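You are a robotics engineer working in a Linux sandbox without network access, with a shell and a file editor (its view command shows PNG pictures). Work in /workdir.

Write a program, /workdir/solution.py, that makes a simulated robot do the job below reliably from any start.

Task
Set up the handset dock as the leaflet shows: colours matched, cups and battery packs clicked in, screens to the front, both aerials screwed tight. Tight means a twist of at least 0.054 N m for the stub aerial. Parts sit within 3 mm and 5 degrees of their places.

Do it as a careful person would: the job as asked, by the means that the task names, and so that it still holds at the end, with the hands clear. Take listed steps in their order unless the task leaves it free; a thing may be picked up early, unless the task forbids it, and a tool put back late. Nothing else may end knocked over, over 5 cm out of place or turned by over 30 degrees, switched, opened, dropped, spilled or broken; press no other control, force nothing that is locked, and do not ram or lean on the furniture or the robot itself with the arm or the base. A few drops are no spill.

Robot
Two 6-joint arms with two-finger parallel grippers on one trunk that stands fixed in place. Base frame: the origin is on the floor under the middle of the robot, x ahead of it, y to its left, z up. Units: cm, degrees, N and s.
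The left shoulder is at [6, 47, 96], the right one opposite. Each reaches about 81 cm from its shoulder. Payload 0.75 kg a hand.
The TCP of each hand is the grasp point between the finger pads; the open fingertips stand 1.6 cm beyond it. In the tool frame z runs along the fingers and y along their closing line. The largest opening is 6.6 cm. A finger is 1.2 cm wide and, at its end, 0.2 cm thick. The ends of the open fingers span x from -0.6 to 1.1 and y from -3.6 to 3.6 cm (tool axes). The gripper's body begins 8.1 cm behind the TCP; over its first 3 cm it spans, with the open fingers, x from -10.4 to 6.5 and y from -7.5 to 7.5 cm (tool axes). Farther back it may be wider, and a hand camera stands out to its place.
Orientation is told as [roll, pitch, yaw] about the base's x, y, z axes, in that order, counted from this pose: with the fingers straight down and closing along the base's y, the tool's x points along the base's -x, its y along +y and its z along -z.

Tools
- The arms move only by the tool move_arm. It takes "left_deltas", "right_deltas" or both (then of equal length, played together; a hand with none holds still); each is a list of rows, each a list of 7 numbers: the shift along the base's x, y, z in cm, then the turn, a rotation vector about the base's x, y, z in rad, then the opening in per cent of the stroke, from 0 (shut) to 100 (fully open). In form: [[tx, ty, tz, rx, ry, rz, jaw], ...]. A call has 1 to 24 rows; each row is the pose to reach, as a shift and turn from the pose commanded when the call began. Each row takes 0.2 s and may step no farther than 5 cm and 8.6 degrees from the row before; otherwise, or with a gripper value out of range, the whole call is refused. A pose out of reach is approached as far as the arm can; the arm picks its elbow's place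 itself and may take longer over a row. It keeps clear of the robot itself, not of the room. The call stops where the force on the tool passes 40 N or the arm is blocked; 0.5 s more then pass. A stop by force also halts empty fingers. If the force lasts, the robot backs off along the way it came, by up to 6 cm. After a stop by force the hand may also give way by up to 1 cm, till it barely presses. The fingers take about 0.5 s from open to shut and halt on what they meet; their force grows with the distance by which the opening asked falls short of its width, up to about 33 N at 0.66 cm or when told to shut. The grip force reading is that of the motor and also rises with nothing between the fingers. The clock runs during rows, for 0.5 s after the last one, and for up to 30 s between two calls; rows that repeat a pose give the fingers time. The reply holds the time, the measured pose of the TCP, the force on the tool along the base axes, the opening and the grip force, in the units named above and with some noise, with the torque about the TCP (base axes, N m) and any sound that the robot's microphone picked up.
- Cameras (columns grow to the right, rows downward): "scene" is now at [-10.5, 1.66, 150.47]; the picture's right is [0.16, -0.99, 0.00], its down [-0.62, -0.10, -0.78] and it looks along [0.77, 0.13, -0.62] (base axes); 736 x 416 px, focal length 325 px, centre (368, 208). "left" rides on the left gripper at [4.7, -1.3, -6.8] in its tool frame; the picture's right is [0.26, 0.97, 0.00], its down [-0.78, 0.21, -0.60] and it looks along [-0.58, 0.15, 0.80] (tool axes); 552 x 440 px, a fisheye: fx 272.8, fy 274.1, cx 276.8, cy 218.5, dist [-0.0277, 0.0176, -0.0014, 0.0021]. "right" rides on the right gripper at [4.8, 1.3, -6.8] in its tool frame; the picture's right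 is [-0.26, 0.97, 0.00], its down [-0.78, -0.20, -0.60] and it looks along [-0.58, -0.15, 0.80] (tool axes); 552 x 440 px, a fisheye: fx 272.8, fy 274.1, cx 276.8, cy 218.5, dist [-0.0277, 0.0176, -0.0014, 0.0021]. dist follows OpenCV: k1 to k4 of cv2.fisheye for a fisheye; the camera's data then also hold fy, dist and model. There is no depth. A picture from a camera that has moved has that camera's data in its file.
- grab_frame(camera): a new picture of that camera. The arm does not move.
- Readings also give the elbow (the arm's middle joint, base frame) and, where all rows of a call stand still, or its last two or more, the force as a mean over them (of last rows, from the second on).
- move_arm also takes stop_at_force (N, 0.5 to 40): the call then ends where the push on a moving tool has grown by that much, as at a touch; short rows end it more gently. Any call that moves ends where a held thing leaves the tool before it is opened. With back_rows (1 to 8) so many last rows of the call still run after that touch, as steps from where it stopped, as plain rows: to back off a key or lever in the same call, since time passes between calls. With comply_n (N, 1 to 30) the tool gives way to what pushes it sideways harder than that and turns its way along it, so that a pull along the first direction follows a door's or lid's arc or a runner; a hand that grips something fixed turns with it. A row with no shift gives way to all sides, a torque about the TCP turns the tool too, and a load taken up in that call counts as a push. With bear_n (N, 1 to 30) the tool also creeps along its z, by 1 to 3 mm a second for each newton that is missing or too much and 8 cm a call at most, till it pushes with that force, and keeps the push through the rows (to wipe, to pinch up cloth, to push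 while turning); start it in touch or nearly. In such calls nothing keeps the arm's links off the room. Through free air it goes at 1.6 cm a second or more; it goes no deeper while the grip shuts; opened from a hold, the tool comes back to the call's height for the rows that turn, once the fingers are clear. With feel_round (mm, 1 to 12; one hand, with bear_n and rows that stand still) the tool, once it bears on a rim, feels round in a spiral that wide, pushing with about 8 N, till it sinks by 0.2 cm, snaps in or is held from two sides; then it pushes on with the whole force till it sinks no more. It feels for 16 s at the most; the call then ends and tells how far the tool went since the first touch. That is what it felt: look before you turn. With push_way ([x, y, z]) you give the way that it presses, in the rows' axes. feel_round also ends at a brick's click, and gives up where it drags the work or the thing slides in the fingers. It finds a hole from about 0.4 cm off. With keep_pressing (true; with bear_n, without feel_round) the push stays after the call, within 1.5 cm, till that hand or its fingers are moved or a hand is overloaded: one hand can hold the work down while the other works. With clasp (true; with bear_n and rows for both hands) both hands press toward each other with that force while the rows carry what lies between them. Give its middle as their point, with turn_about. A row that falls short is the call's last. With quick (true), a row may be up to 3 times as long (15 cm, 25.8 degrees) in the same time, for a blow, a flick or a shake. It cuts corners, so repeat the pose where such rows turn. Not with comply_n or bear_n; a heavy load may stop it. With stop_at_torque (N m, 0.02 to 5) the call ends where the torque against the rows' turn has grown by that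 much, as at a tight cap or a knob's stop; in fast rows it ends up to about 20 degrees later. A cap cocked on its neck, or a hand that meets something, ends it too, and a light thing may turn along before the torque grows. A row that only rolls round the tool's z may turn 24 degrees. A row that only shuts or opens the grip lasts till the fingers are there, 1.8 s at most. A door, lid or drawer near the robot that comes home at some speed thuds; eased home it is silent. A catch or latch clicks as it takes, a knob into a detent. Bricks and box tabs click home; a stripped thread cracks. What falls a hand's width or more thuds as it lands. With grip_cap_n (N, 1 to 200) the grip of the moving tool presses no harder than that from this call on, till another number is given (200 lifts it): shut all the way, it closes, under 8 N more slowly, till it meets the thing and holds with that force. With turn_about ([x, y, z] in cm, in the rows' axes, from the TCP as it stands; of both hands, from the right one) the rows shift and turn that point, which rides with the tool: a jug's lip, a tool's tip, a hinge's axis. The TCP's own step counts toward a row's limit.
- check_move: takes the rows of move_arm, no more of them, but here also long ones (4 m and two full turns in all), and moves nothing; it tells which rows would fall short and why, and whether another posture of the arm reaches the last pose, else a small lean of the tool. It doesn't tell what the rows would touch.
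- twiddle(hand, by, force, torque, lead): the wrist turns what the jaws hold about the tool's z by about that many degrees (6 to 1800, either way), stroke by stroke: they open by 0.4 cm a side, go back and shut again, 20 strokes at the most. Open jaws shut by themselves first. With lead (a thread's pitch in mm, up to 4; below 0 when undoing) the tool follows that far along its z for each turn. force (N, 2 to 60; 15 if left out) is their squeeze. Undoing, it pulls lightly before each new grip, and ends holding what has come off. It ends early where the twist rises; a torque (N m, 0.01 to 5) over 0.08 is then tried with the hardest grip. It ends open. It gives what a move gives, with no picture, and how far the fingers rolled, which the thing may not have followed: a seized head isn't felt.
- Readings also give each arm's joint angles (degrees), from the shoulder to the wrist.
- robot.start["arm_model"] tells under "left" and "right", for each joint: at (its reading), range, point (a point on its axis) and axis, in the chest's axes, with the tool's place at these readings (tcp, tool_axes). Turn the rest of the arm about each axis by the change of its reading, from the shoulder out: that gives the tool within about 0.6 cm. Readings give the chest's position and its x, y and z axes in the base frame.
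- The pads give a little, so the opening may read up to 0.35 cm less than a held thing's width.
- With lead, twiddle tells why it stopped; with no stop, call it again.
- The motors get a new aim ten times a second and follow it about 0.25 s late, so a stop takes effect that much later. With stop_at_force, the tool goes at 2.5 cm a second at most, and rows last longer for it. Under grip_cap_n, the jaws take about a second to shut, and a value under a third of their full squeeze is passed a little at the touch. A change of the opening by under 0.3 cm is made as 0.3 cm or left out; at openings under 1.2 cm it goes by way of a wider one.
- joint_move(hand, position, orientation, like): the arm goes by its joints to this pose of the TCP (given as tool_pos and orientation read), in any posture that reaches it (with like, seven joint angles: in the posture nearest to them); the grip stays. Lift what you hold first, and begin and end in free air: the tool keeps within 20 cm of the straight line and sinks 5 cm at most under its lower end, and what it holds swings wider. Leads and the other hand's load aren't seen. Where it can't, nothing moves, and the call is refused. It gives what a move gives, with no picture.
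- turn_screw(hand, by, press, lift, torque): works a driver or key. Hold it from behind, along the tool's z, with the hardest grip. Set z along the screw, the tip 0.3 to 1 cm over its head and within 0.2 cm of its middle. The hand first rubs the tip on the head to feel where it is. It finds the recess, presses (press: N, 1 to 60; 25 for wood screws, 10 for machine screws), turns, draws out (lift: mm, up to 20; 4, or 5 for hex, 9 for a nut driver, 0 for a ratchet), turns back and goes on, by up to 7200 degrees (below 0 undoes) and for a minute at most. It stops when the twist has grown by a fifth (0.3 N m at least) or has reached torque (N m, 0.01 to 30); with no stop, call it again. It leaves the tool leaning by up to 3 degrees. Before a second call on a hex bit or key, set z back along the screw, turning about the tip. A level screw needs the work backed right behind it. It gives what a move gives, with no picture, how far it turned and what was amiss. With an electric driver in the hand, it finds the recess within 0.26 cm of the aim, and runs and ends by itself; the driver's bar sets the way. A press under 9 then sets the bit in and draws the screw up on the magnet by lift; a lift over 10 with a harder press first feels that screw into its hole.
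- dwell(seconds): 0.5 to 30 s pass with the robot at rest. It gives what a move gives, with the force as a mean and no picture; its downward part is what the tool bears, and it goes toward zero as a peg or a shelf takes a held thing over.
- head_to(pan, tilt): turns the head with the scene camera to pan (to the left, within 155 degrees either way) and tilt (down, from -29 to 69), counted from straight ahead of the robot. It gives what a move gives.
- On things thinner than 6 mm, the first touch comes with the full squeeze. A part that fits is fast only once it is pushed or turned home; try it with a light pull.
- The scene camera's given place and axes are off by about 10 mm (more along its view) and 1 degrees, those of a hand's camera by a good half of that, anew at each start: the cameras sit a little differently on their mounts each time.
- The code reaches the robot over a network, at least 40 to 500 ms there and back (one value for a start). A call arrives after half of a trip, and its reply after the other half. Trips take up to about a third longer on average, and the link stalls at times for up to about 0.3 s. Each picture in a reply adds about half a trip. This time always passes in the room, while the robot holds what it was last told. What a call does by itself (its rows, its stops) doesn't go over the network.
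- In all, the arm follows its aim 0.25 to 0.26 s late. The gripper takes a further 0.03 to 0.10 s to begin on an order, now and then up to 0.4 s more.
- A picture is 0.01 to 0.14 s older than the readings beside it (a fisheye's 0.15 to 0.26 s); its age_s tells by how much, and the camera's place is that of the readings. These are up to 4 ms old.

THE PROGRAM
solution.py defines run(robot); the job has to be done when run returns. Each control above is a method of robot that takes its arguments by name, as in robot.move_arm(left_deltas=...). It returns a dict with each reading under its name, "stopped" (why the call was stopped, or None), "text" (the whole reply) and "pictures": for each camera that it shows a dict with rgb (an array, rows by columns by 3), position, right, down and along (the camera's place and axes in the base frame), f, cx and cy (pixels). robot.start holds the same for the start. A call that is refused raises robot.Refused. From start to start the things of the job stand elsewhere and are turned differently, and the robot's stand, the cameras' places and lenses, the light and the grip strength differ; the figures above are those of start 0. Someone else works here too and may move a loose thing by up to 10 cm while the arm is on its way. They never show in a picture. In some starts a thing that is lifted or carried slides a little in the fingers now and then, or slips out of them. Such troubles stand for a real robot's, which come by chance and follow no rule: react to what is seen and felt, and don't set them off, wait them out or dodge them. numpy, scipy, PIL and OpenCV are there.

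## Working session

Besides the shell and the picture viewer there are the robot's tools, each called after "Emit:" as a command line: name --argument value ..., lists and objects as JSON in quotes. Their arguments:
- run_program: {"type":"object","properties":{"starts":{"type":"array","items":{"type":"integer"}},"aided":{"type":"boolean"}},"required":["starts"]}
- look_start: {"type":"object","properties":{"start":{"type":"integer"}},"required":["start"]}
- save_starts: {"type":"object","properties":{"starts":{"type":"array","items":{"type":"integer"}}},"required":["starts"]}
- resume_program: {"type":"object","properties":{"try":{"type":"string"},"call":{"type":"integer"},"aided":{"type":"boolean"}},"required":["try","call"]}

Start 0 reads:
t: 0.0
left_tool_pos: [33.33, 11.61, 100.19]
left_orientation: [1.0, 0.9, -0.2]
left_contact_force: [0.4, -0.9, 0.7]
left_moment: [-0.03, -0.03, 0.01]
left_finger_gap: 6.6
left_finger_force: 0.1
left_joint angles: [52.3, 18.7, 0.0, 75.8, 0.1, 86.9, 52.0]
left_elbow: [15.41, 34.89, 122.51]
right_tool_pos: [32.45, -13.82, 103.02]
right_orientation: [-0.9, 0.9, 0.3]
right_contact_force: [-0.6, 0.1, 0.0]
right_moment: [0.02, -0.04, 0.0]
right_finger_gap: 6.6
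right_finger_force: 0.1
right_joint angles: [51.4, 13.7, 0.0, 77.7, 0.1, 89.9, 51.0]
right_elbow: [14.0, -36.9, 123.7]
chest position: [0.01, 0.02, 96.0]
chest axes: [[1.0, -0.0002, 0.0], [0.0002, 1.0, 0.0], [0.0, 0.0, 1.0]]
head pan, tilt: [9.2, 38.6]
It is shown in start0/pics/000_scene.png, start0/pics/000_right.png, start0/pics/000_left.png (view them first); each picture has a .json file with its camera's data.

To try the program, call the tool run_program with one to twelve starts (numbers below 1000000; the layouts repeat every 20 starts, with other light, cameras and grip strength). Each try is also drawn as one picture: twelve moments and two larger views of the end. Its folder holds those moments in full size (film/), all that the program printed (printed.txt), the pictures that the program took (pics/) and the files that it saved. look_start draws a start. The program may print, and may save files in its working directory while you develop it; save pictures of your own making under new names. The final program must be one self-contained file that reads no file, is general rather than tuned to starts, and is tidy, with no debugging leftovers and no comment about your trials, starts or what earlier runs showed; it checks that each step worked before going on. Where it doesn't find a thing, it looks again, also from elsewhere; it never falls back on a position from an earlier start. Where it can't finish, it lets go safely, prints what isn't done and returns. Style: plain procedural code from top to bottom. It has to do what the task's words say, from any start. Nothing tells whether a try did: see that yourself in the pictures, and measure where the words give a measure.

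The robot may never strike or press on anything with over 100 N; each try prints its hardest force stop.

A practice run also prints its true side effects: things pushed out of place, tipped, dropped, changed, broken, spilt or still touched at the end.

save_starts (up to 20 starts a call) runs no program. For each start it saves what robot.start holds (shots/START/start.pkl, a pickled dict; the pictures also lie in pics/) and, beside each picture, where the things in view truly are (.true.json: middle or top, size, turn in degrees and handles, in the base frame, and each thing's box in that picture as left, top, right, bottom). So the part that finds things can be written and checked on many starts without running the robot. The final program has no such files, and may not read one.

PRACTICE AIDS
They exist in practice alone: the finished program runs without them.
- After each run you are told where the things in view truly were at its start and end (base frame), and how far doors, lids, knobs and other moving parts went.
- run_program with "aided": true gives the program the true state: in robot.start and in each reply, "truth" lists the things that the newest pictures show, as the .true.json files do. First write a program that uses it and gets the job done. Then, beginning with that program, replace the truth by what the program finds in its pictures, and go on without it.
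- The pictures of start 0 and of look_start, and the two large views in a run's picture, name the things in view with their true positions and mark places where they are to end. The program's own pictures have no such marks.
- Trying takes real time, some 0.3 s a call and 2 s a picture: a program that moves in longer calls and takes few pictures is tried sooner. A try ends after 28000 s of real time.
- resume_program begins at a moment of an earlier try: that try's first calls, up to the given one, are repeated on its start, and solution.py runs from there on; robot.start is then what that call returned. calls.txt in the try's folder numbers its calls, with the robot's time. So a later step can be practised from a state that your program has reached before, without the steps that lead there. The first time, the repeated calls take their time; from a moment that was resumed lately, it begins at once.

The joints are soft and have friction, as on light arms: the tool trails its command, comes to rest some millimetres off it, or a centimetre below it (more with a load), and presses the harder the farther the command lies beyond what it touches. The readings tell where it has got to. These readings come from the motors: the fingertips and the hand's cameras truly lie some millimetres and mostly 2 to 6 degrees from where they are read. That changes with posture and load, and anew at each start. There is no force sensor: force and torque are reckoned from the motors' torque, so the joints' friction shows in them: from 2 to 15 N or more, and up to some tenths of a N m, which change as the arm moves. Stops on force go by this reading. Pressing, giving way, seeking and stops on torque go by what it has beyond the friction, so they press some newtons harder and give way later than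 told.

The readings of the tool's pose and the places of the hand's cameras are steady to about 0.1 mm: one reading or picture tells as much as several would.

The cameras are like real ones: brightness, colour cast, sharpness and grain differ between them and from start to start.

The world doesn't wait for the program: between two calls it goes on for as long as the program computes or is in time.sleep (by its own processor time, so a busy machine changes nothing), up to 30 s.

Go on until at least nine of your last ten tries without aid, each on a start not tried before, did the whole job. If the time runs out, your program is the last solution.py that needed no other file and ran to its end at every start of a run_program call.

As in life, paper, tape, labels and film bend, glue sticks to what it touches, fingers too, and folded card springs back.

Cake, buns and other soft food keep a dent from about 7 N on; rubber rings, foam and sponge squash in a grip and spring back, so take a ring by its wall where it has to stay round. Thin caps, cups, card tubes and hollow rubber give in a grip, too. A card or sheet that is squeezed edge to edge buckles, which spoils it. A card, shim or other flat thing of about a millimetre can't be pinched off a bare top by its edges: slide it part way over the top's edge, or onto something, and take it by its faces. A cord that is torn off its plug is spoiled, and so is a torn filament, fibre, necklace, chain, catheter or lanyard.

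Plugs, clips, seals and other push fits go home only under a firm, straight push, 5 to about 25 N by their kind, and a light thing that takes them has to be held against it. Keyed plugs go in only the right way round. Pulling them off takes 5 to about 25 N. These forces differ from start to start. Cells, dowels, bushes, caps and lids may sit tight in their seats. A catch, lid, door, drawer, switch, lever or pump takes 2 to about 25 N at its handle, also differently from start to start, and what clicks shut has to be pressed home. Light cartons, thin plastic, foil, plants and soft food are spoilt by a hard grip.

```bash
cd /workdir; ls -laR . | head -50; cat start0/pics/*.json; nproc; free -g; python3 -V; python3 -c "import cv2, scipy, numpy; print(cv2.__version__, scipy.__version__, numpy.__version__)"
```

```text
.:
total 16
drwxr-xr-x  4 agent agent 4096 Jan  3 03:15 .
drwxr-xr-x 22 root  root  4096 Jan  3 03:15 ..
drwxr-xr-x  2 agent agent 4096 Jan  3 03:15 pics
drwxr-xr-x  3 agent agent 4096 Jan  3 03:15 start0

./pics:
total 8
drwxr-xr-x 2 agent agent 4096 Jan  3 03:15 .
drwxr-xr-x 4 agent agent 4096 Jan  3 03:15 ..

./start0:
total 12
drwxr-xr-x 3 agent agent 4096 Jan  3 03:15 .
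drwxr-xr-x 4 agent agent 4096 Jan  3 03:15 ..
drwxr-xr-x 2 agent agent 4096 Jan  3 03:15 pics

./start0/pics:
total 1056
drwxr-xr-x 2 agent agent   4096 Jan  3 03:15 .
drwxr-xr-x 3 agent agent   4096 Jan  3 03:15 ..
-rw-r--r-- 1 agent agent    272 Jan  1  1970 000_left.json
-rw-r--r-- 1 agent agent 330567 Jan  1  1970 000_left.png
-rw-r--r-- 1 agent agent    275 Jan  1  1970 000_right.json
-rw-r--r-- 1 agent agent 354724 Jan  1  1970 000_right.png
-rw-r--r-- 1 agent agent    194 Jan  1  1970 000_scene.json
-rw-r--r-- 1 agent agent 371280 Jan  1  1970 000_scene.png
{"position": [28.77, 10.28, 107.08], "right": [-0.2533, 0.9672, 0.0221], "down": [0.7861, 0.1925, 0.5873], "along": [0.5638, 0.1662, -0.809], "f": 272.8, "cx": 276.8, "cy": 218.5, "fy": 274.1, "dist": [-0.0277, 0.0176, -0.0014, 0.0021], "model": "fisheye", "age_s": 0.227}{"position": [27.88, -12.44, 109.9], "right": [0.2495, 0.9681, -0.0194], "down": [0.7867, -0.1909, 0.5871], "along": [0.5646, -0.1617, -0.8093], "f": 272.8, "cx": 276.8, "cy": 218.5, "fy": 274.1, "dist": [-0.0277, 0.0176, -0.0014, 0.0021], "model": "fisheye", "age_s": 0.222}{"position": [-10.5, 1.66, 150.47], "right": [0.1603, -0.9871, 0.0], "down": [-0.6152, -0.0999, -0.782], "along": [0.7719, 0.1254, -0.6232], "f": 324.7, "cx": 368.0, "cy": 208.0, "age_s": 0.021}2
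               total        used        free      shared  buff/cache   available
Mem:               3           0           3           0           0           3
Swap:              0           0           0
Python 3.13.15
4.12.0 1.16.1 2.3.5
```

View /workdir/start0/pics/000_scene.png

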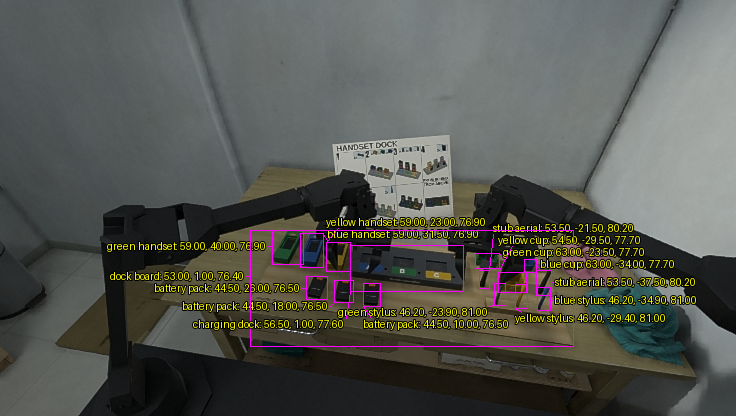

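View /workdir/start0/pics/000_right.png

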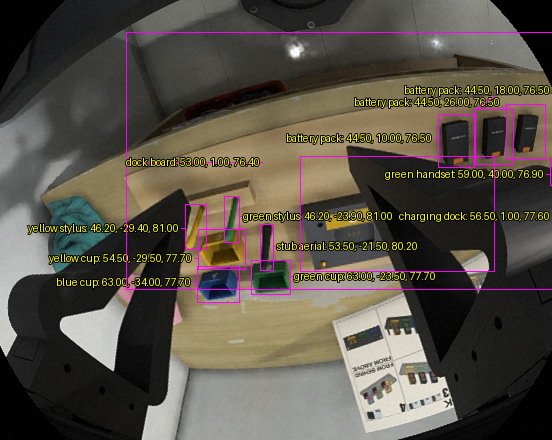

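View /workdir/start0/pics/000_left.png

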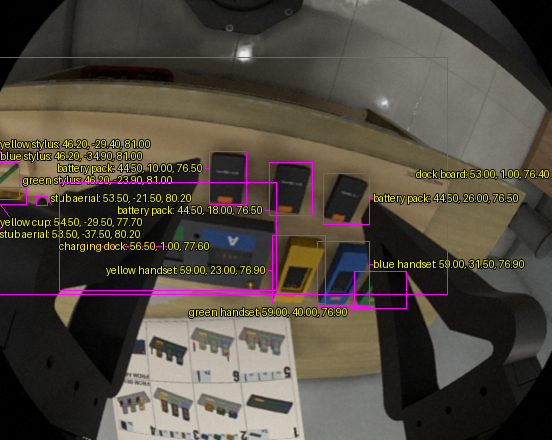

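Emit:
save_starts --starts '[0,1,2,3,4,5,6,7,8,9,10,11,12,13,14,15,16,17,18,19]'

```text
shots/0: start.pkl, pics/000_scene.true.json, pics/000_right.true.json, pics/000_left.true.json
shots/1: start.pkl, pics/000_scene.true.json, pics/000_right.true.json, pics/000_left.true.json
shots/2: start.pkl, pics/000_scene.true.json, pics/000_right.true.json, pics/000_left.true.json
shots/3: start.pkl, pics/000_scene.true.json, pics/000_right.true.json, pics/000_left.true.json
shots/4: start.pkl, pics/000_scene.true.json, pics/000_right.true.json, pics/000_left.true.json
shots/5: start.pkl, pics/000_scene.true.json, pics/000_right.true.json, pics/000_left.true.json
shots/6: start.pkl, pics/000_scene.true.json, pics/000_right.true.json, pics/000_left.true.json
shots/7: start.pkl, pics/000_scene.true.json, pics/000_right.true.json, pics/000_left.true.json
shots/8: start.pkl, pics/000_scene.true.json, pics/000_right.true.json, pics/000_left.true.json
shots/9: start.pkl, pics/000_scene.true.json, pics/000_right.true.json, pics/000_left.true.json
shots/10: start.pkl, pics/000_scene.true.json, pics/000_right.true.json, pics/000_left.true.json
shots/11: start.pkl, pics/000_scene.true.json, pics/000_right.true.json, pics/000_left.true.json
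shots/12: start.pkl, pics/000_scene.true.json, pics/000_right.true.json, pics/000_left.true.json
shots/13: start.pkl, pics/000_scene.true.json, pics/000_right.true.json, pics/000_left.true.json
shots/14: start.pkl, pics/000_scene.true.json, pics/000_right.true.json, pics/000_left.true.json
shots/15: start.pkl, pics/000_scene.true.json, pics/000_right.true.json, pics/000_left.true.json
shots/16: start.pkl, pics/000_scene.true.json, pics/000_right.true.json, pics/000_left.true.json
shots/17: start.pkl, pics/000_scene.true.json, pics/000_right.true.json, pics/000_left.true.json
shots/18: start.pkl, pics/000_scene.true.json, pics/000_right.true.json, pics/000_left.true.json
shots/19: start.pkl, pics/000_scene.true.json, pics/000_right.true.json, pics/000_left.true.json
```

Emit:
look_start --start 1

```text
t: 0.0
left_tool_pos: [28.56, 4.28, 105.44]
left_orientation: [1.3, 0.6, -0.2]
left_contact_force: [-0.5, -0.3, 0.1]
left_moment: [0.02, 0.02, -0.02]
left_finger_gap: 6.6
left_finger_force: 0.0
left_joint angles: [62.2, 28.1, 0.0, 50.9, 0.0, 102.5, 61.9]
left_elbow: [15.0, 29.9, 119.72]
right_tool_pos: [35.75, -35.14, 100.78]
right_orientation: [-0.4, 1.1, 0.2]
right_contact_force: [0.2, -0.5, 0.7]
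right_moment: [0.0, 0.02, 0.02]
right_finger_gap: 6.6
right_finger_force: 0.1
right_joint angles: [21.8, -5.6, 0.0, 106.5, 0.0, 80.3, 21.5]
right_elbow: [8.82, -45.9, 126.39]
chest position: [0.01, -0.0, 96.0]
chest axes: [[1.0, 0.0, 0.0], [0.0, 1.0, 0.0], [0.0, 0.0, 1.0]]
head pan, tilt: [-13.2, 44.7]
pictures: runs/002_start1/pics/000_scene.png, runs/002_start1/pics/000_right.png, runs/002_start1/pics/000_left.png
```

```bash
cd /workdir; ls shots/0 shots/0/pics; cat shots/0/pics/000_scene.true.json; echo; python3 -c "
import pickle
s=pickle.load(open('shots/0/start.pkl','rb'))
for k,v in s.items():
    if k=='pictures':
        for c,p in v.items(): print(c,{a:(b if a!='rgb' else b.shape) for a,b in p.items()})
    else: print(k,repr(v))
"
```

```text
shots/0:
pics
start.pkl

shots/0/pics:
000_left.json
000_left.png
000_left.true.json
000_right.json
000_right.png
000_right.true.json
000_scene.json
000_scene.png
000_scene.true.json
{"time_s": 0.0, "things": [{"name": "blue handset", "centre": [59.0, 31.5, 76.9], "size": [5.2, 13.0, 2.6], "yaw": -88.0, "tilt": 0, "foot_top_z": [75.6, 78.2], "box": [300, 233, 323, 267]}, {"name": "blue stylus", "centre": [46.2, -34.9, 81.0], "size": [1.1, 1.1, 10.0], "yaw": -90.0, "tilt": 3, "foot_top_z": [76.0, 86.0], "box": [537, 287, 550, 310]}, {"name": "green handset", "centre": [59.0, 40.0, 76.9], "size": [5.2, 13.0, 2.6], "yaw": -92.0, "tilt": 0, "foot_top_z": [75.6, 78.2], "box": [272, 230, 303, 264]}, {"name": "green stylus", "centre": [46.2, -23.9, 81.0], "size": [1.1, 1.1, 10.0], "yaw": -90.0, "tilt": 3, "foot_top_z": [76.0, 86.0], "box": [494, 283, 505, 305]}, {"name": "yellow handset", "centre": [59.0, 23.0, 76.9], "size": [5.2, 13.0, 2.6], "yaw": -89.0, "tilt": 0, "foot_top_z": [75.6, 78.2], "box": [326, 242, 350, 271]},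 {"name": "yellow stylus", "centre": [46.2, -29.4, 81.0], "size": [1.1, 1.1, 10.0], "yaw": -90.0, "tilt": 3, "foot_top_z": [76.0, 86.0], "box": [515, 284, 527, 308]}, {"name": "blue cup", "centre": [63.0, -34.0, 77.7], "size": [6.2, 3.8, 4.2], "yaw": -86.0, "tilt": 0, "foot_top_z": [75.6, 79.8], "box": [524, 259, 536, 272]}, {"name": "battery pack", "centre": [44.5, 26.0, 76.5], "size": [4.2, 6.6, 1.8], "yaw": -93.0, "tilt": 0, "foot_top_z": [75.6, 77.4], "box": [306, 276, 327, 299]}, {"name": "green cup", "centre": [63.0, -23.5, 77.7], "size": [6.2, 3.8, 4.2], "yaw": -93.0, "tilt": 0, "foot_top_z": [75.6, 79.8], "box": [475, 253, 499, 268]}, {"name": "battery pack", "centre": [44.5, 18.0, 76.5], "size": [4.2, 6.6, 1.8], "yaw": -88.0, "tilt": 0, "foot_top_z": [75.6, 77.4], "box": [334, 280, 353, 302]}, {"name": "yellow cup", "centre": [54.5, -29.5, 77.7], "size": [6.2, 3.8, 4.2], "yaw": -88.0, "tilt": 0, "foot_top_z": [75.6, 79.8], "box": [498, 272, 526, 292]}, {"name": "battery pack", "centre": [44.5, 10.0, 76.5], "size": [4.2, 6.6, 1.8], "yaw": -86.0, "tilt": 0, "foot_top_z": [75.6, 77.4], "box": [363, 283, 380, 306]}, {"name": "stub aerial", "centre": [53.5, -21.5, 80.2], "size": [1.6, 1.6, 9.2], "yaw": -90.0, "tilt": 0, "foot_top_z": [75.6, 84.8], "box": [479, 270, 489, 288]}, {"name": "stub aerial", "centre": [53.5, -37.5, 80.2], "size": [1.6, 1.6, 9.2], "yaw": -90.0, "tilt": 0, "foot_top_z": [75.6, 84.8], "box": [536, 270, 551, 295]}, {"name": "dock board", "centre": [53.0, 1.0, 76.4], "size": [86.0, 30.0, 2.8], "yaw": -90.0, "tilt": 0, "foot_top_z": [75.0, 77.8], "box": [250, 230, 573, 346]}, {"name": "charging dock", "centre": [56.5, 1.0, 77.6], "size": [33.0, 12.0, 4.0], "yaw": -90.0, "tilt": 0, "foot_top_z": [75.6, 79.6], "box": [350, 245, 463, 291]}]}
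stopped None
text 't: 0.0\nleft_tool_pos: [33.33, 11.61, 100.19]\nleft_orientation: [1.0, 0.9, -0.2]\nleft_contact_force: [0.4, -0.9, 0.7]\nleft_moment: [-0.03, -0.03, 0.01]\nleft_finger_gap: 6.6\nleft_finger_force: 0.1\nleft_joint angles: [52.3, 18.7, 0.0, 75.8, 0.1, 86.9, 52.0]\nleft_elbow: [15.41, 34.89, 122.51]\nright_tool_pos: [32.45, -13.82, 103.02]\nright_orientation: [-0.9, 0.9, 0.3]\nright_contact_force: [-0.6, 0.1, 0.0]\nright_moment: [0.02, -0.04, 0.0]\nright_finger_gap: 6.6\nright_finger_force: 0.1\nright_joint angles: [51.4, 13.7, 0.0, 77.7, 0.1, 89.9, 51.0]\nright_elbow: [14.0, -36.9, 123.7]\nchest position: [0.01, 0.02, 96.0]\nchest axes: [[1.0, -0.0002, 0.0], [0.0002, 1.0, 0.0], [0.0, 0.0, 1.0]]\nhead pan, tilt: [9.2, 38.6]'
t 0.0
left_tool_pos [33.33, 11.61, 100.19]
left_orientation [1.0, 0.9, -0.2]
left_contact_force [0.4, -0.9, 0.7]
left_moment [-0.03, -0.03, 0.01]
left_finger_gap 6.6
left_finger_force 0.1
left_joint angles [52.3, 18.7, 0.0, 75.8, 0.1, 86.9, 52.0]
left_elbow [15.41, 34.89, 122.51]
right_tool_pos [32.45, -13.82, 103.02]
right_orientation [-0.9, 0.9, 0.3]
right_contact_force [-0.6, 0.1, 0.0]
right_moment [0.02, -0.04, 0.0]
right_finger_gap 6.6
right_finger_force 0.1
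right_joint angles [51.4, 13.7, 0.0, 77.7, 0.1, 89.9, 51.0]
right_elbow [14.0, -36.9, 123.7]
chest position [0.01, 0.02, 96.0]
chest axes [[1.0, -0.0002, 0.0], [0.0002, 1.0, 0.0], [0.0, 0.0, 1.0]]
head pan, tilt [9.2, 38.6]
scene {'position': array([-10.5 ,   1.66, 150.47]), 'right': array([ 0.1603, -0.9871,  0.    ]), 'down': array([-0.6152, -0.0999, -0.782 ]), 'along': array([ 0.7719,  0.1254, -0.6232]), 'f': 324.7, 'cx': 368.0, 'cy': 208.0, 'age_s': 0.021, 'rgb': (416, 736, 3)}
right {'position': array([ 27.88, -12.44, 109.9 ]), 'right': array([ 0.2495,  0.9681, -0.0194]), 'down': array([ 0.7867, -0.1909,  0.5871]), 'along': array([ 0.5646, -0.1617, -0.8093]), 'f': 272.8, 'cx': 276.8, 'cy': 218.5, 'fy': 274.1, 'dist': array([-0.0277,  0.0176, -0.0014,  0.0021]), 'model': 'fisheye', 'age_s': 0.222, 'rgb': (440, 552, 3)}
left {'position': array([ 28.77,  10.28, 107.08]), 'right': array([-0.2533,  0.9672,  0.0221]), 'down': array([0.7861, 0.1925, 0.5873]), 'along': array([ 0.5638,  0.1662, -0.809 ]), 'f': 272.8, 'cx': 276.8, 'cy': 218.5, 'fy': 274.1, 'dist': array([-0.0277,  0.0176, -0.0014,  0.0021]), 'model': 'fisheye', 'age_s': 0.227, 'rgb': (440, 552, 3)}
arm_model {'left': {'at': [52.27, 18.74, 0.0, 75.76, 0.13, 86.92, 52.02], 'range': [[-175.0, 175.0], [-104.0, 70.0], [0.0, 0.0], [2.0, 178.0], [-175.0, 175.0], [-105.0, 126.0], [-175.0, 175.0]], 'point': [[6.0, 47.0, -4.8], [6.0, 47.0, 0.0], [6.0, 47.0, 0.0], [15.35, 34.92, 26.5], [27.55, 19.15, 24.93], [33.65, 11.27, 24.15], [33.47, 11.46, 13.67]], 'axis': [[0.0, 0.0, -1.0], [0.7909, 0.612, 0.0], [0.0, 0.0, 0.0], [0.7909, 0.612, 0.0], [-0.6101, 0.7884, 0.0784], [0.7907, 0.6121, -0.0023], [0.017, -0.0182, 0.9997]], 'slides': [False, False, False, False, False, False, False], 'tcp': [33.32, 11.63, 4.18], 'tool_axes':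 [[-0.9999, 0.0032, 0.0163], [0.0035, 0.9998, 0.0181], [-0.0162, 0.0182, -0.9997]]}, 'right': {'at': [51.39, 13.72, 0.0, 77.68, 0.15, 89.92, 51.01], 'range': [[-175.0, 175.0], [-104.0, 70.0], [0.0, 0.0], [2.0, 178.0], [-175.0, 175.0], [-105.0, 126.0], [-175.0, 175.0]], 'point': [[6.0, -47.0, -4.81], [6.0, -47.0, 0.0], [6.0, -47.0, 0.0], [14.05, -36.92, 27.73], [26.53, -21.29, 27.24], [32.77, -13.48, 26.99], [32.59, -13.66, 16.52]], 'axis': [[0.0, 0.0, 1.0], [-0.7814, 0.624, 0.0], [0.0, 0.0, 0.0], [-0.7814, 0.624, 0.0], [0.6238, 0.7812, -0.0246], [-0.7814, 0.6241, 0.0026], [-0.0165, -0.0164, -0.9997]], 'slides': [False, False, False, False, False, False, False], 'tcp': [32.45, -13.81, 7.02], 'tool_axes': [[-0.9999, -0.0057, 0.0158], [-0.006, 0.9998, -0.0163], [-0.0157, -0.0164, -0.9997]]}}
```

View /workdir/runs/002_start1/pics/000_scene.png

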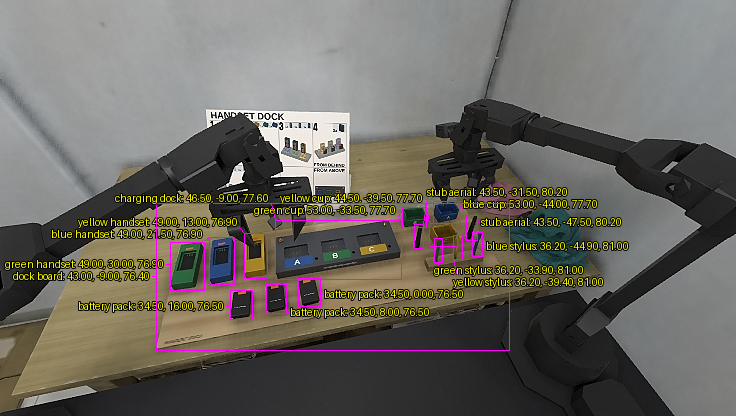

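```bash
cd /workdir; cat > summ.py <<'E'
import json,pickle
for s in range(20):
    th={}
    for c in ['scene','left','right']:
        for t in json.load(open(f'shots/{s}/pics/000_{c}.true.json'))['things']:
            th[(t['name'],tuple(t['centre']))]=t
    st=pickle.load(open(f'shots/{s}/start.pkl','rb'))
    d=[t for t in th.values() if t['name']=='charging dock'][0]
    print(s,'dock',d['centre'],d['yaw'],d['size'],'L',st['left_tool_pos'],'R',st['right_tool_pos'],'head',st['head pan, tilt'],st['pictures']['scene']['position'],st['pictures']['scene']['f'],st['pictures']['left']['f'])
    import numpy as np
    a=np.radians(d['yaw']+90);R=np.array([[np.cos(a),np.sin(a)],[-np.sin(a),np.cos(a)]])
    print('    ',end='')
    for t in sorted(th.values(),key=lambda t:t['name'].split()[-1]+t['name']):
        p=R@(np.array(t['centre'][:2])-d['centre'][:2])
        print(f"{t['name'][0]}{t['name'].split()[-1][:3]}({p[0]:.1f},{p[1]:.1f},{t['yaw']-d['yaw']:.0f})",end=' ')
    print()
E
python3 summ.py
python3 -c "
from PIL import Image
W=Image.new('RGB',(736*2,416*4))
for i,s in enumerate([0,2,3,4,5,6,7,8]):
    W.paste(Image.open(f'shots/{s}/pics/000_scene.png'),((i%2)*736,(i//2)*416))
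W.save('pics/m.png')
"
```

```text
0 dock [56.5, 1.0, 77.6] -90.0 [33.0, 12.0, 4.0] L [33.33, 11.61, 100.19] R [32.45, -13.82, 103.02] head [9.2, 38.6] [-10.5    1.66 150.47] 324.7 272.8
    saer(-3.0,-22.5,0) saer(-3.0,-38.5,0) dboa(-3.5,0.0,0) bcup(6.5,-35.0,4) gcup(6.5,-24.5,-3) ycup(-2.0,-30.5,2) cdoc(0.0,0.0,0) bhan(2.5,30.5,2) ghan(2.5,39.0,-2) yhan(2.5,22.0,1) bpac(-12.0,25.0,-3) bpac(-12.0,17.0,2) bpac(-12.0,9.0,4) bsty(-10.3,-35.9,0) gsty(-10.3,-24.9,0) ysty(-10.3,-30.4,0) 
1 dock [46.5, -9.0, 77.6] -90.0 [33.0, 12.0, 4.0] L [28.56, 4.28, 105.44] R [35.75, -35.14, 100.78] head [-13.2, 44.7] [-11.72  -2.11 149.9 ] 330.4 272.8
    saer(-3.0,-22.5,0) saer(-3.0,-38.5,0) dboa(-3.5,0.0,0) bcup(6.5,-35.0,4) gcup(6.5,-24.5,-3) ycup(-2.0,-30.5,2) cdoc(0.0,0.0,0) bhan(2.5,30.5,2) ghan(2.5,39.0,-2) yhan(2.5,22.0,1) bpac(-12.0,25.0,-3) bpac(-12.0,17.0,2) bpac(-12.0,9.0,4) bsty(-10.3,-35.9,0) gsty(-10.3,-24.9,0) ysty(-10.3,-30.4,0) 
2 dock [41.5, 1.0, 77.6] -90.0 [33.0, 12.0, 4.0] L [34.48, 7.75, 102.03] R [36.66, -19.96, 102.41] head [-11.7, 60.3] [-13.47  -1.49 147.62] 319.0 272.8
    saer(-3.0,-22.5,0) saer(-3.0,-38.5,0) dboa(-3.5,0.0,0) bcup(6.5,-35.0,4) gcup(6.5,-24.5,-3) ycup(-2.0,-30.5,2) cdoc(0.0,0.0,0) bhan(2.5,30.5,2) ghan(2.5,39.0,-2) yhan(2.5,22.0,1) bpac(-12.0,25.0,-3) bpac(-12.0,17.0,2) bpac(-12.0,9.0,4) bsty(-10.3,-35.9,0) gsty(-10.3,-24.9,0) ysty(-10.3,-30.4,0) 
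3 dock [41.5, -4.0, 77.6] -90.0 [33.0, 12.0, 4.0] L [35.0, 3.71, 97.22] R [39.88, -35.6, 103.82] head [-10.4, 50.8] [-12.17  -1.57 148.83] 310.5 272.8
    saer(-3.0,-22.5,0) saer(-3.0,-38.5,0) dboa(-3.5,0.0,0) bcup(6.5,-35.0,4) gcup(6.5,-24.5,-3) ycup(-2.0,-30.5,2) cdoc(0.0,0.0,0) bhan(2.5,30.5,2) ghan(2.5,39.0,-2) yhan(2.5,22.0,1) bpac(-12.0,25.0,-3) bpac(-12.0,17.0,2) bpac(-10.8,8.8,122) bsty(-10.3,-35.9,0) gsty(-10.3,-24.9,0) ysty(-10.3,-30.4,0) 
4 dock [41.5, 1.0, 77.6] -90.0 [33.0, 12.0, 4.0] L [27.42, 9.37, 106.57] R [35.71, -21.73, 106.53] head [-4.7, 56.2] [-12.81  -0.64 148.16] 334.8 272.8
    saer(-3.0,-22.5,0) saer(-3.0,-38.5,0) dboa(-3.5,0.0,0) bcup(6.5,-35.0,4) gcup(6.5,-24.5,-3) ycup(-2.0,-30.5,2) cdoc(0.0,0.0,0) bhan(2.5,30.5,2) ghan(2.5,39.0,-2) yhan(2.5,22.0,1) bpac(-11.9,26.8,-24) bpac(-12.0,17.0,2) bpac(-12.0,9.0,4) bsty(-10.3,-35.9,0) gsty(-10.3,-24.9,0) ysty(-10.3,-30.4,0) 
5 dock [46.5, 6.0, 77.6] -90.0 [33.0, 12.0, 4.0] L [33.62, 10.94, 101.77] R [32.02, -15.06, 106.57] head [0.1, 56.7] [-1.2840e+01  1.0000e-02  1.4808e+02] 257.1 272.8
    saer(-3.0,-22.5,0) saer(-3.0,-38.5,0) dboa(-3.5,0.0,0) bcup(6.5,-35.0,4) gcup(6.5,-24.5,-3) ycup(-2.6,-32.4,110) cdoc(0.0,0.0,0) bhan(2.5,30.5,2) ghan(2.5,39.0,-2) yhan(2.5,22.0,1) bpac(-13.0,26.3,175) bpac(-12.0,17.0,2) bpac(-12.0,9.0,4) bsty(-10.3,-35.9,0) gsty(-10.3,-24.9,0) ysty(-10.3,-30.4,0) 
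6 dock [46.5, 1.0, 77.6] -90.0 [33.0, 12.0, 4.0] L [34.38, 8.01, 101.27] R [33.96, -24.21, 100.31] head [7.8, 59.5] [-13.28   1.02 147.71] 295.2 272.8
    saer(-3.0,-22.5,0) saer(-3.0,-38.5,0) dboa(-3.5,0.0,0) bcup(6.5,-35.0,4) gcup(6.5,-24.5,-3) ycup(-2.0,-30.5,2) cdoc(0.0,0.0,0) bhan(2.5,30.5,2) ghan(2.5,39.0,-2) yhan(2.5,22.0,1) bpac(-13.1,24.1,269) bpac(-12.0,17.0,2) bpac(-12.0,9.0,4) bsty(-10.3,-35.9,0) gsty(-10.3,-24.9,0) ysty(-10.3,-30.4,0) 
7 dock [56.5, 1.0, 77.6] -90.0 [33.0, 12.0, 4.0] L [26.85, 10.89, 107.7] R [31.65, -15.63, 102.55] head [8.0, 39.3] [-11.09   1.36 150.77] 320.6 272.8
    saer(-3.0,-22.5,0) saer(-3.0,-38.5,0) dboa(-3.5,0.0,0) bcup(5.5,-33.2,18) gcup(6.5,-24.5,-3) ycup(-2.0,-30.5,2) cdoc(0.0,0.0,0) bhan(2.5,30.5,2) ghan(4.4,38.2,7) yhan(2.5,22.0,1) bpac(-12.9,23.2,179) bpac(-12.0,17.0,2) bpac(-12.0,9.0,4) bsty(-10.3,-35.9,0) gsty(-10.3,-24.9,0) ysty(-10.3,-30.4,0) 
8 dock [46.5, 6.0, 77.6] -90.0 [33.0, 12.0, 4.0] L [32.31, 14.37, 101.13] R [37.4, -18.5, 101.67] head [14.1, 53.4] [-12.67   2.02 148.56] 257.8 272.8
    saer(-3.0,-22.5,0) saer(-3.0,-38.5,0) dboa(-3.5,0.0,0) bcup(7.4,-36.2,35) gcup(6.5,-24.5,-3) ycup(-2.0,-30.5,2) cdoc(0.0,0.0,0) bhan(2.5,30.5,2) ghan(2.5,39.0,-2) yhan(2.5,22.0,1) bpac(-14.0,25.7,234) bpac(-12.0,17.0,2) bpac(-12.0,9.0,4) bsty(-10.3,-35.9,0) gsty(-10.3,-24.9,0) ysty(-10.3,-30.4,0) 
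9 dock [56.5, 1.0, 77.6] -90.0 [33.0, 12.0, 4.0] L [28.15, 6.43, 104.7] R [30.51, -17.87, 109.96] head [-12.1, 60.6] [-13.53  -1.53 147.57] 252.8 272.8
    saer(-3.0,-22.5,0) saer(-3.0,-38.5,0) dboa(-3.5,0.0,0) bcup(5.7,-34.3,-34) gcup(6.5,-24.5,-3) ycup(-2.0,-30.5,2) cdoc(0.0,0.0,0) bhan(2.5,30.5,2) ghan(1.4,39.9,203) yhan(2.5,22.0,1) bpac(-12.0,25.0,-3) bpac(-12.0,17.0,2) bpac(-12.0,9.0,4) bsty(-10.3,-35.9,0) gsty(-10.3,-24.9,0) ysty(-10.3,-30.4,0) 
10 dock [46.5, 6.0, 77.6] -90.0 [33.0, 12.0, 4.0] L [32.58, 13.73, 104.89] R [33.1, -12.22, 103.02] head [4.4, 44.0] [-11.43   0.72 150.  ] 255.9 272.8
    saer(-3.0,-22.5,0) saer(-3.0,-38.5,0) dboa(-3.5,0.0,0) bcup(6.5,-35.0,4) gcup(6.5,-24.5,-3) ycup(-2.0,-30.5,2) cdoc(0.0,0.0,0) bhan(2.5,30.5,2) ghan(2.5,39.0,-2) yhan(2.5,22.0,1) bpac(-12.0,25.0,-3) bpac(-12.0,17.0,2) bpac(-12.0,9.0,4) bsty(-10.3,-35.9,0) gsty(-10.3,-24.9,0) ysty(-10.3,-30.4,0) 
11 dock [56.5, -4.0, 77.6] -90.0 [33.0, 12.0, 4.0] L [33.45, 11.23, 97.35] R [33.34, -25.35, 110.15] head [-8.8, 51.7] [-12.33  -1.3  148.8 ] 312.9 272.8
    saer(-3.0,-22.5,0) saer(-3.0,-38.5,0) dboa(-3.5,0.0,0) bcup(6.5,-35.0,4) gcup(6.5,-24.5,-3) ycup(-2.0,-30.5,2) cdoc(0.0,0.0,0) bhan(2.5,30.5,2) ghan(1.2,40.3,193) yhan(2.5,22.0,1) bpac(-12.0,25.0,-3) bpac(-12.0,17.0,2) bpac(-12.0,9.0,4) bsty(-10.3,-35.9,0) gsty(-10.3,-24.9,0) ysty(-10.3,-30.4,0) 
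12 dock [46.5, -4.0, 77.6] -90.0 [33.0, 12.0, 4.0] L [34.76, 5.78, 97.23] R [45.49, -34.74, 100.25] head [6.9, 51.5] [-12.27   1.03 148.83] 333.6 272.8
    saer(-3.0,-22.5,0) saer(-3.0,-38.5,0) dboa(-3.5,0.0,0) bcup(6.5,-35.0,4) gcup(6.5,-24.5,-3) ycup(-3.0,-29.1,269) cdoc(0.0,0.0,0) bhan(2.5,30.5,2) ghan(2.5,39.0,-2) yhan(2.5,22.0,1) bpac(-12.0,25.0,-3) bpac(-12.8,15.6,167) bpac(-12.0,9.0,4) bsty(-10.3,-35.9,0) gsty(-10.3,-24.9,0) ysty(-10.3,-30.4,0) 
13 dock [46.5, -4.0, 77.6] -90.0 [33.0, 12.0, 4.0] L [34.92, 4.6, 100.55] R [35.73, -21.65, 103.61] head [10.6, 45.2] [-11.67   1.69 149.81] 261.6 272.8
    saer(-3.0,-22.5,0) saer(-3.0,-38.5,0) dboa(-3.5,0.0,0) bcup(6.5,-35.0,4) gcup(6.5,-24.5,-3) ycup(-0.7,-30.3,-22) cdoc(0.0,0.0,0) bhan(2.5,30.5,2) ghan(2.5,39.0,-2) yhan(2.5,22.0,1) bpac(-12.0,25.0,-3) bpac(-12.0,17.0,2) bpac(-12.0,9.0,4) bsty(-10.3,-35.9,0) gsty(-10.3,-24.9,0) ysty(-10.3,-30.4,0) 
14 dock [56.5, -4.0, 77.6] -90.0 [33.0, 12.0, 4.0] L [28.59, 4.15, 104.0] R [35.64, -21.75, 106.06] head [-5.1, 50.8] [-12.15  -0.76 148.94] 300.6 272.8
    saer(-3.0,-22.5,0) saer(-3.0,-38.5,0) dboa(-3.5,0.0,0) bcup(6.7,-36.8,226) gcup(6.5,-24.5,-3) ycup(-2.0,-30.5,2) cdoc(0.0,0.0,0) bhan(2.5,30.5,2) ghan(2.5,39.0,-2) yhan(2.5,22.0,1) bpac(-12.0,25.0,-3) bpac(-12.0,17.0,2) bpac(-12.0,9.0,4) bsty(-10.3,-35.9,0) gsty(-10.3,-24.9,0) ysty(-10.3,-30.4,0) 
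15 dock [46.5, 6.0, 77.6] -90.0 [33.0, 12.0, 4.0] L [33.45, 11.41, 103.17] R [26.76, -10.82, 105.87] head [-0.6, 59.8] [-1.3250e+01 -8.0000e-02  1.4767e+02] 304.2 272.8
    saer(-3.0,-22.5,0) saer(-3.0,-38.5,0) dboa(-3.5,0.0,0) bcup(6.2,-37.4,-60) gcup(6.5,-24.5,-3) ycup(-3.0,-31.7,109) cdoc(0.0,0.0,0) bhan(2.5,30.5,2) ghan(2.5,39.0,-2) yhan(2.5,22.0,1) bpac(-12.0,25.0,-3) bpac(-13.8,16.4,144) bpac(-12.0,9.0,4) bsty(-10.3,-35.9,0) gsty(-10.3,-24.9,0) ysty(-10.3,-30.4,0) 
16 dock [46.5, 6.0, 77.6] -90.0 [33.0, 12.0, 4.0] L [31.31, 16.55, 108.19] R [33.25, -11.74, 101.18] head [-2.0, 42.9] [-11.31  -0.33 150.17] 303.6 272.8
    saer(-3.0,-22.5,0) saer(-3.0,-38.5,0) dboa(-3.5,0.0,0) bcup(6.5,-35.0,4) gcup(6.5,-24.5,-3) ycup(-2.0,-30.5,2) cdoc(0.0,0.0,0) bhan(2.5,30.5,2) ghan(2.5,39.0,-2) yhan(2.5,22.0,1) bpac(-12.0,25.0,-3) bpac(-12.0,17.0,2) bpac(-12.0,9.0,4) bsty(-10.3,-35.9,0) gsty(-10.3,-24.9,0) ysty(-10.3,-30.4,0) 
17 dock [46.5, -4.0, 77.6] -90.0 [33.0, 12.0, 4.0] L [34.87, 4.56, 97.24] R [34.37, -29.05, 109.55] head [-6.4, 59.0] [-13.2   -0.84 147.78] 344.1 272.8
    saer(-3.0,-22.5,0) saer(-3.0,-38.5,0) dboa(-3.5,0.0,0) bcup(6.6,-33.3,173) gcup(6.5,-24.5,-3) ycup(-2.0,-30.5,2) cdoc(0.0,0.0,0) bhan(2.5,30.5,2) ghan(2.5,39.0,-2) yhan(2.5,22.0,1) bpac(-12.0,25.0,-3) bpac(-13.4,17.4,0) bpac(-12.0,9.0,4) bsty(-10.3,-35.9,0) gsty(-10.3,-24.9,0) ysty(-10.3,-30.4,0) 
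18 dock [41.5, 1.0, 77.6] -90.0 [33.0, 12.0, 4.0] L [34.47, 7.57, 100.41] R [34.79, -23.07, 101.01] head [13.4, 57.2] [-13.12   1.81 148.02] 321.8 272.8
    saer(-3.0,-22.5,0) saer(-3.0,-38.5,0) dboa(-3.5,0.0,0) bcup(6.5,-35.0,4) gcup(6.5,-24.5,-3) ycup(-2.0,-30.5,2) cdoc(0.0,0.0,0) bhan(2.5,30.5,2) ghan(2.5,39.0,-2) yhan(2.5,22.0,1) bpac(-12.0,25.0,-3) bpac(-12.0,17.0,2) bpac(-12.0,9.0,4) bsty(-10.3,-35.9,0) gsty(-10.3,-24.9,0) ysty(-10.3,-30.4,0) 
19 dock [41.5, 1.0, 77.6] -90.0 [33.0, 12.0, 4.0] L [33.94, 9.54, 97.27] R [42.3, -27.94, 101.14] head [0.6, 57.0] [-1.2880e+01  9.0000e-02  1.4805e+02] 266.1 272.8
    saer(-3.0,-22.5,0) saer(-3.0,-38.5,0) dboa(-3.5,0.0,0) bcup(6.5,-38.2,-24) gcup(6.5,-24.5,-3) ycup(-1.8,-32.0,144) cdoc(0.0,0.0,0) bhan(2.5,30.5,2) ghan(2.5,39.0,-2) yhan(2.5,22.0,1) bpac(-12.0,25.0,-3) bpac(-12.0,17.0,2) bpac(-12.0,9.0,4) bsty(-10.3,-35.9,0) gsty(-10.3,-24.9,0) ysty(-10.3,-30.4,0) 
```

View /workdir/pics/m.png

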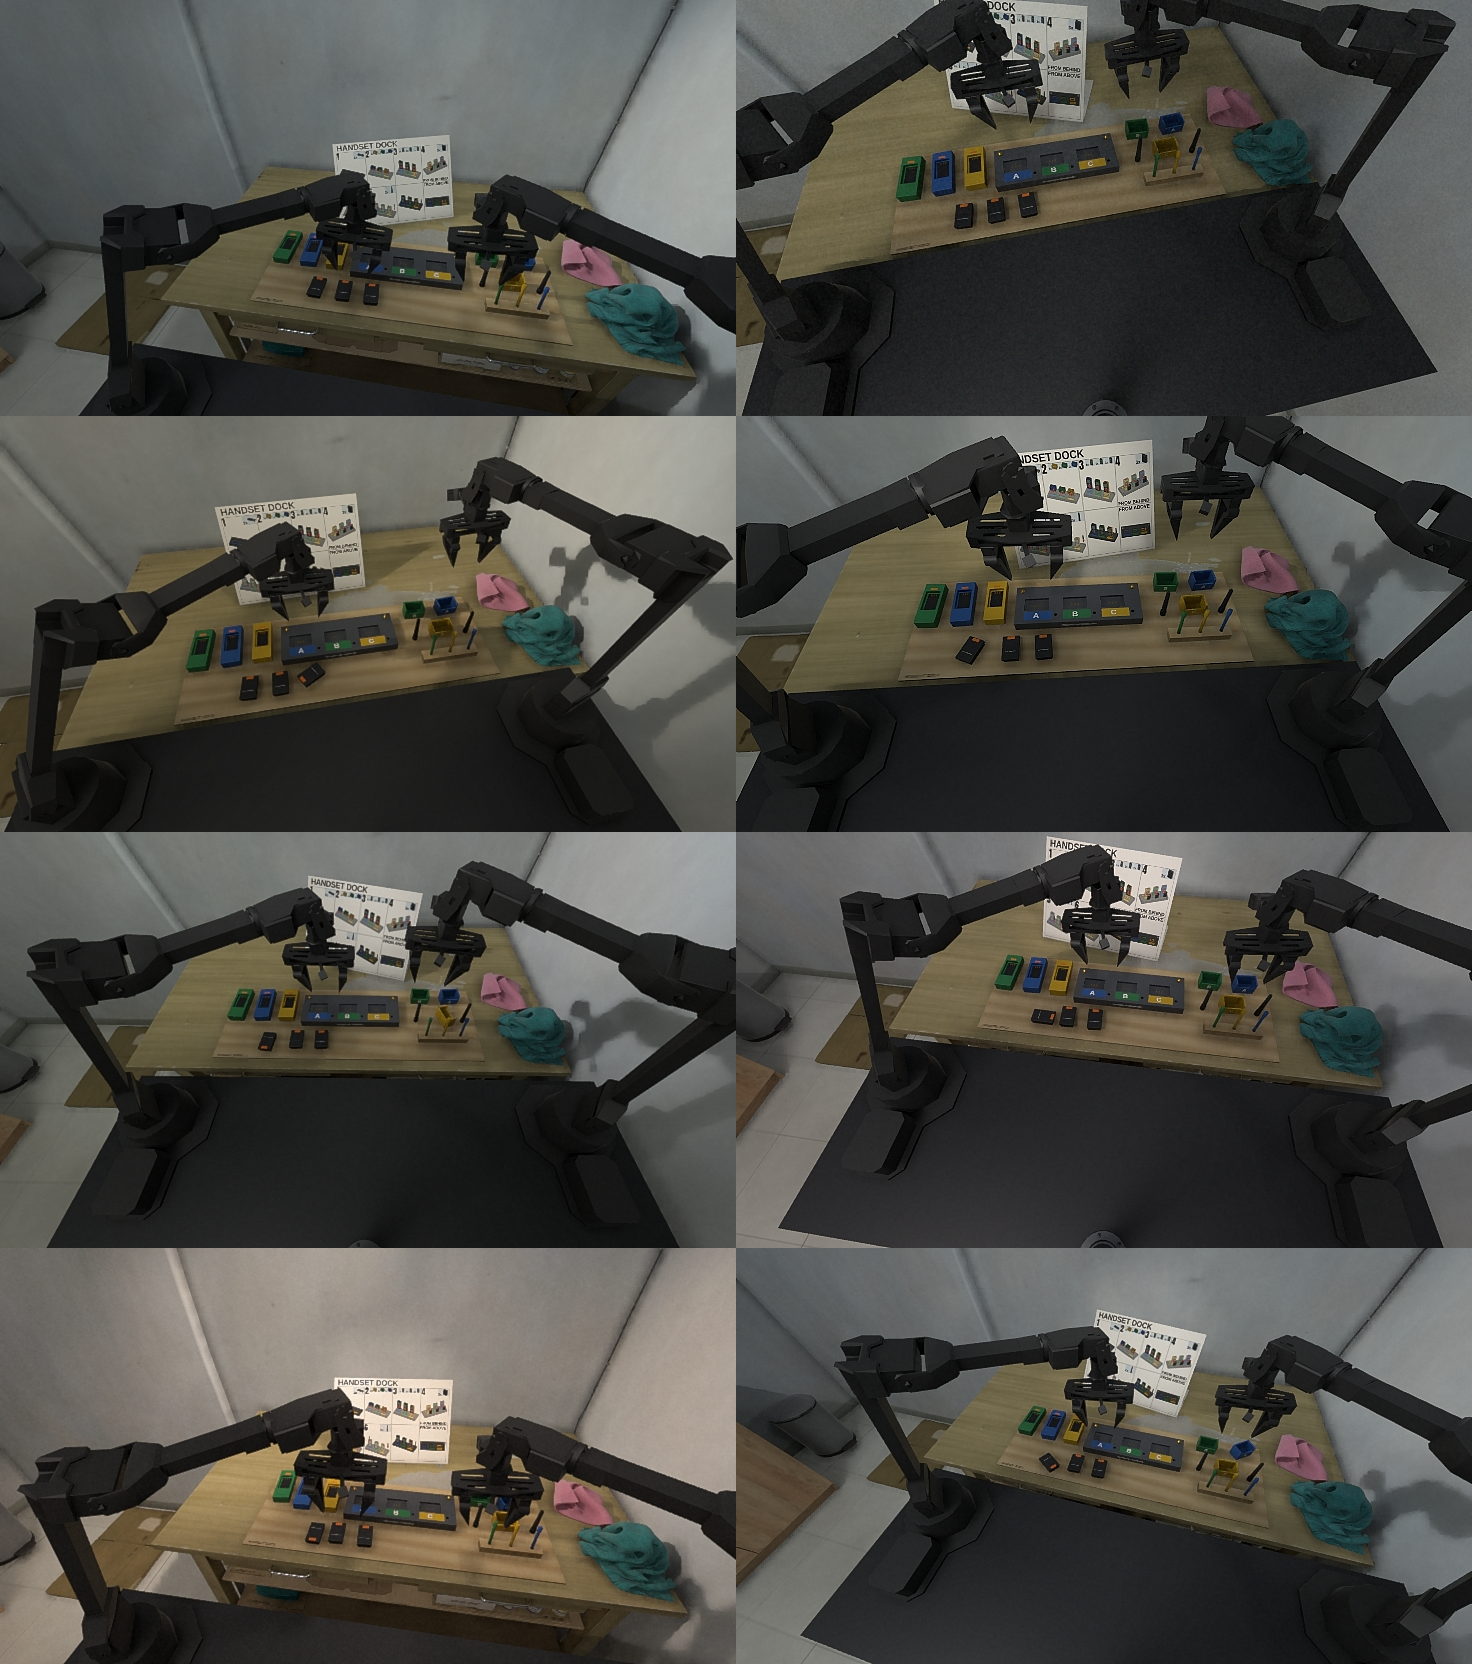

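```bash
cd /workdir; cat > solution.py <<'E'
import numpy as np, pickle
from scipy.spatial.transform import Rotation as Rot
R0=np.diag([-1.,1,-1])
def ori(rpy): return Rot.from_euler('xyz',rpy,degrees=True).as_matrix()@R0
def run(robot):
    st=robot.start
    cmd={h:[np.array(st[h+'_tool_pos']),ori(st[h+'_orientation'])] for h in ('left','right')}
    def go(h,p,rpy,jaw=100):
        p=np.array(p,float);R=ori(rpy)
        d=p-cmd[h][0]; rv=Rot.from_matrix(R@cmd[h][1].T).as_rotvec()
        n=int(max(np.ceil(np.linalg.norm(d)/3),np.ceil(np.linalg.norm(rv)/0.12),1))
        rows=[[*(d*k/n),*(rv*k/n),jaw] for k in range(1,n+1)]
        rows+= [rows[-1]]*min(2,24-n)
        r=robot.move_arm(**{h+'_deltas':[list(map(float,x)) for x in rows]})
        cmd[h]=[p,R]
        print(h,p,rpy); print(r['text']); print(list(r.keys()), list(r['pictures'].keys()))
        return r
    go('right',[35,-35,105],[0,0,0])
    go('left',[40,0,100],[0,-40,0])
    go('left',[52,0,97],[0,-45,0])
    go('left',[56,6,97],[0,-45,0])
    go('left',[56,-5,97],[0,-45,0])
    go('left',[56,-5,90],[0,-45,0])
    go('left',[56,6,90],[0,-45,0])
    r=robot.grab_frame(camera='left'); print(r['text'],r.keys())
E
```

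```text
(no output)
```

Emit:
run_program --starts '[2]' --aided true

```text
start 2: the program ran to its end; ended at 14 s after 8 calls; force stops 0; side effects: none; picture: runs/003_start2/film.png
truly, at the start (base frame, cm): blue handset middle [44.0, 31.5, 76.9], turned -88.0 degrees; blue stylus middle [31.2, -34.9, 81.0], turned -90.0 degrees; green handset middle [44.0, 40.0, 76.9], turned -92.0 degrees; green stylus middle [31.2, -23.9, 81.0], turned -90.0 degrees; yellow handset middle [44.0, 23.0, 76.9], turned -89.0 degrees; yellow stylus middle [31.2, -29.4, 81.0], turned -90.0 degrees; blue cup middle [48.0, -34.0, 77.7], turned -86.0 degrees; battery pack middle [29.5, 26.0, 76.5], turned -93.0 degrees; green cup middle [48.0, -23.5, 77.7], turned -93.0 degrees; battery pack middle [29.5, 18.0, 76.5], turned -88.0 degrees; yellow cup middle [39.5, -29.5, 77.7], turned -88.0 degrees; battery pack middle [29.5, 10.0, 76.5], turned -86.0 degrees; stub aerial middle [38.5, -21.5, 80.2], turned -90.0 degrees; stub aerial middle [38.5, -37.5, 80.2], turned -90.0 degrees; charging dock middle [41.5, 1.0, 77.6], turned -90.0 degrees; dock board middle [38.0, 1.0, 76.4], turned -90.0 degrees
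truly, at the end (base frame, cm): blue handset middle [44.0, 31.5, 76.9], turned -88.0 degrees; blue stylus middle [31.2, -34.9, 81.0], turned -90.0 degrees; green handset middle [44.0, 40.0, 76.9], turned -92.0 degrees; green stylus middle [31.2, -23.9, 81.0], turned -90.0 degrees; yellow handset middle [44.0, 23.0, 76.9], turned -89.0 degrees; yellow stylus middle [31.2, -29.4, 81.0], turned -90.0 degrees; blue cup middle [48.0, -34.0, 77.7], turned -86.0 degrees; battery pack middle [29.5, 26.0, 76.5], turned -93.0 degrees; green cup middle [48.0, -23.5, 77.7], turned -93.0 degrees; battery pack middle [29.5, 18.0, 76.5], turned -88.0 degrees; yellow cup middle [39.5, -29.5, 77.7], turned -88.0 degrees; battery pack middle [29.5, 10.0, 76.5], turned -86.0 degrees; stub aerial middle [38.5, -21.5, 80.2], turned -90.0 degrees; stub aerial middle [38.5, -37.5, 80.2], turned -90.0 degrees; dock leaflet middle [72.3, 7.5, 88.3], turned -110.0 degrees; charging dock middle [41.5, 1.0, 77.6], turned -90.0 degrees

left_elbow: [23.61, 24.09, 106.0]
right_tool_pos: [35.14, -34.76, 105.13]
right_orientation: [0.5, 0.3, -0.3]
right_contact_force: [6.0, 4.0, 2.0]
right_mean force: [5.99, 3.34, 1.85]
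right_moment: [-0.04, -0.06, -0.1]
right_finger_gap: 6.59
right_finger_force: 0.0
right_joint angles: [22.4, -8.1, 0.0, 100.8, 0.6, 87.4, 22.6]
right_elbow: [7.61, -46.39, 126.49]
left joints allow a turn about the tool's z of: [240.0, -110.0]
chest position: [-0.01, -0.0, 96.0]
chest axes: [[1.0, 0.0, 0.0], [0.0, 1.0, 0.0], [0.0, 0.0, 1.0]]
head pan, tilt: [-11.7, 60.3]
['stopped', 'text', 't', 'left_tool_pos', 'left_orientation', 'left_contact_force', 'left_mean force', 'left_moment', 'left_finger_gap', 'left_finger_force', 'left_joint angles', 'left_elbow', 'right_tool_pos', 'right_orientation', 'right_contact_force', 'right_mean force', 'right_moment', 'right_finger_gap', 'right_finger_force', 'right_joint angles', 'right_elbow', "left joints allow a turn about the tool's z of", 'chest position', 'chest axes', 'head pan, tilt', 'truth', 'pictures'] []
left [56.  6. 90.] [0, -45, 0]
t: 13.2
left_tool_pos: [55.68, 11.47, 88.76]
left_orientation: [1.2, -44.0, -1.8]
left_contact_force: [8.1, -9.0, -2.6]
left_mean force: [7.67, -8.17, -2.23]
left_moment: [0.09, 0.06, -0.01]
left_finger_gap: 6.59
left_finger_force: 0.1
left_joint angles: [44.7, 38.3, 0.0, 76.8, -47.7, 41.2, 73.8]
left_elbow: [22.49, 30.6, 115.89]
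right_tool_pos: [35.14, -34.75, 105.13]
right_orientation: [0.5, 0.3, -0.3]
right_contact_force: [4.6, 3.2, 2.7]
right_mean force: [5.74, 3.16, 1.93]
right_moment: [0.0, -0.06, -0.09]
right_finger_gap: 6.59
right_finger_force: 0.1
right_joint angles: [22.4, -8.1, 0.0, 100.8, 0.6, 87.4, 22.6]
right_elbow: [7.61, -46.39, 126.49]
left joints allow a turn about the tool's z of: [250.0, -100.0]
chest position: [-0.01, -0.0, 96.0]
chest axes: [[1.0, 0.0, 0.0], [0.0, 1.0, 0.0], [0.0, 0.0, 1.0]]
head pan, tilt: [-11.7, 60.3]
['stopped', 'text', 't', 'left_tool_pos', 'left_orientation', 'left_contact_force', 'left_mean force', 'left_moment', 'left_finger_gap', 'left_finger_force', 'left_joint angles', 'left_elbow', 'right_tool_pos', 'right_orientation', 'right_contact_force', 'right_mean force', 'right_moment', 'right_finger_gap', 'right_finger_force', 'right_joint angles', 'right_elbow', "left joints allow a turn about the tool's z of", 'chest position', 'chest axes', 'head pan, tilt', 'truth', 'pictures'] []
taken dict_keys(['stopped', 'text', 'taken', 'truth', 'pictures'])
```

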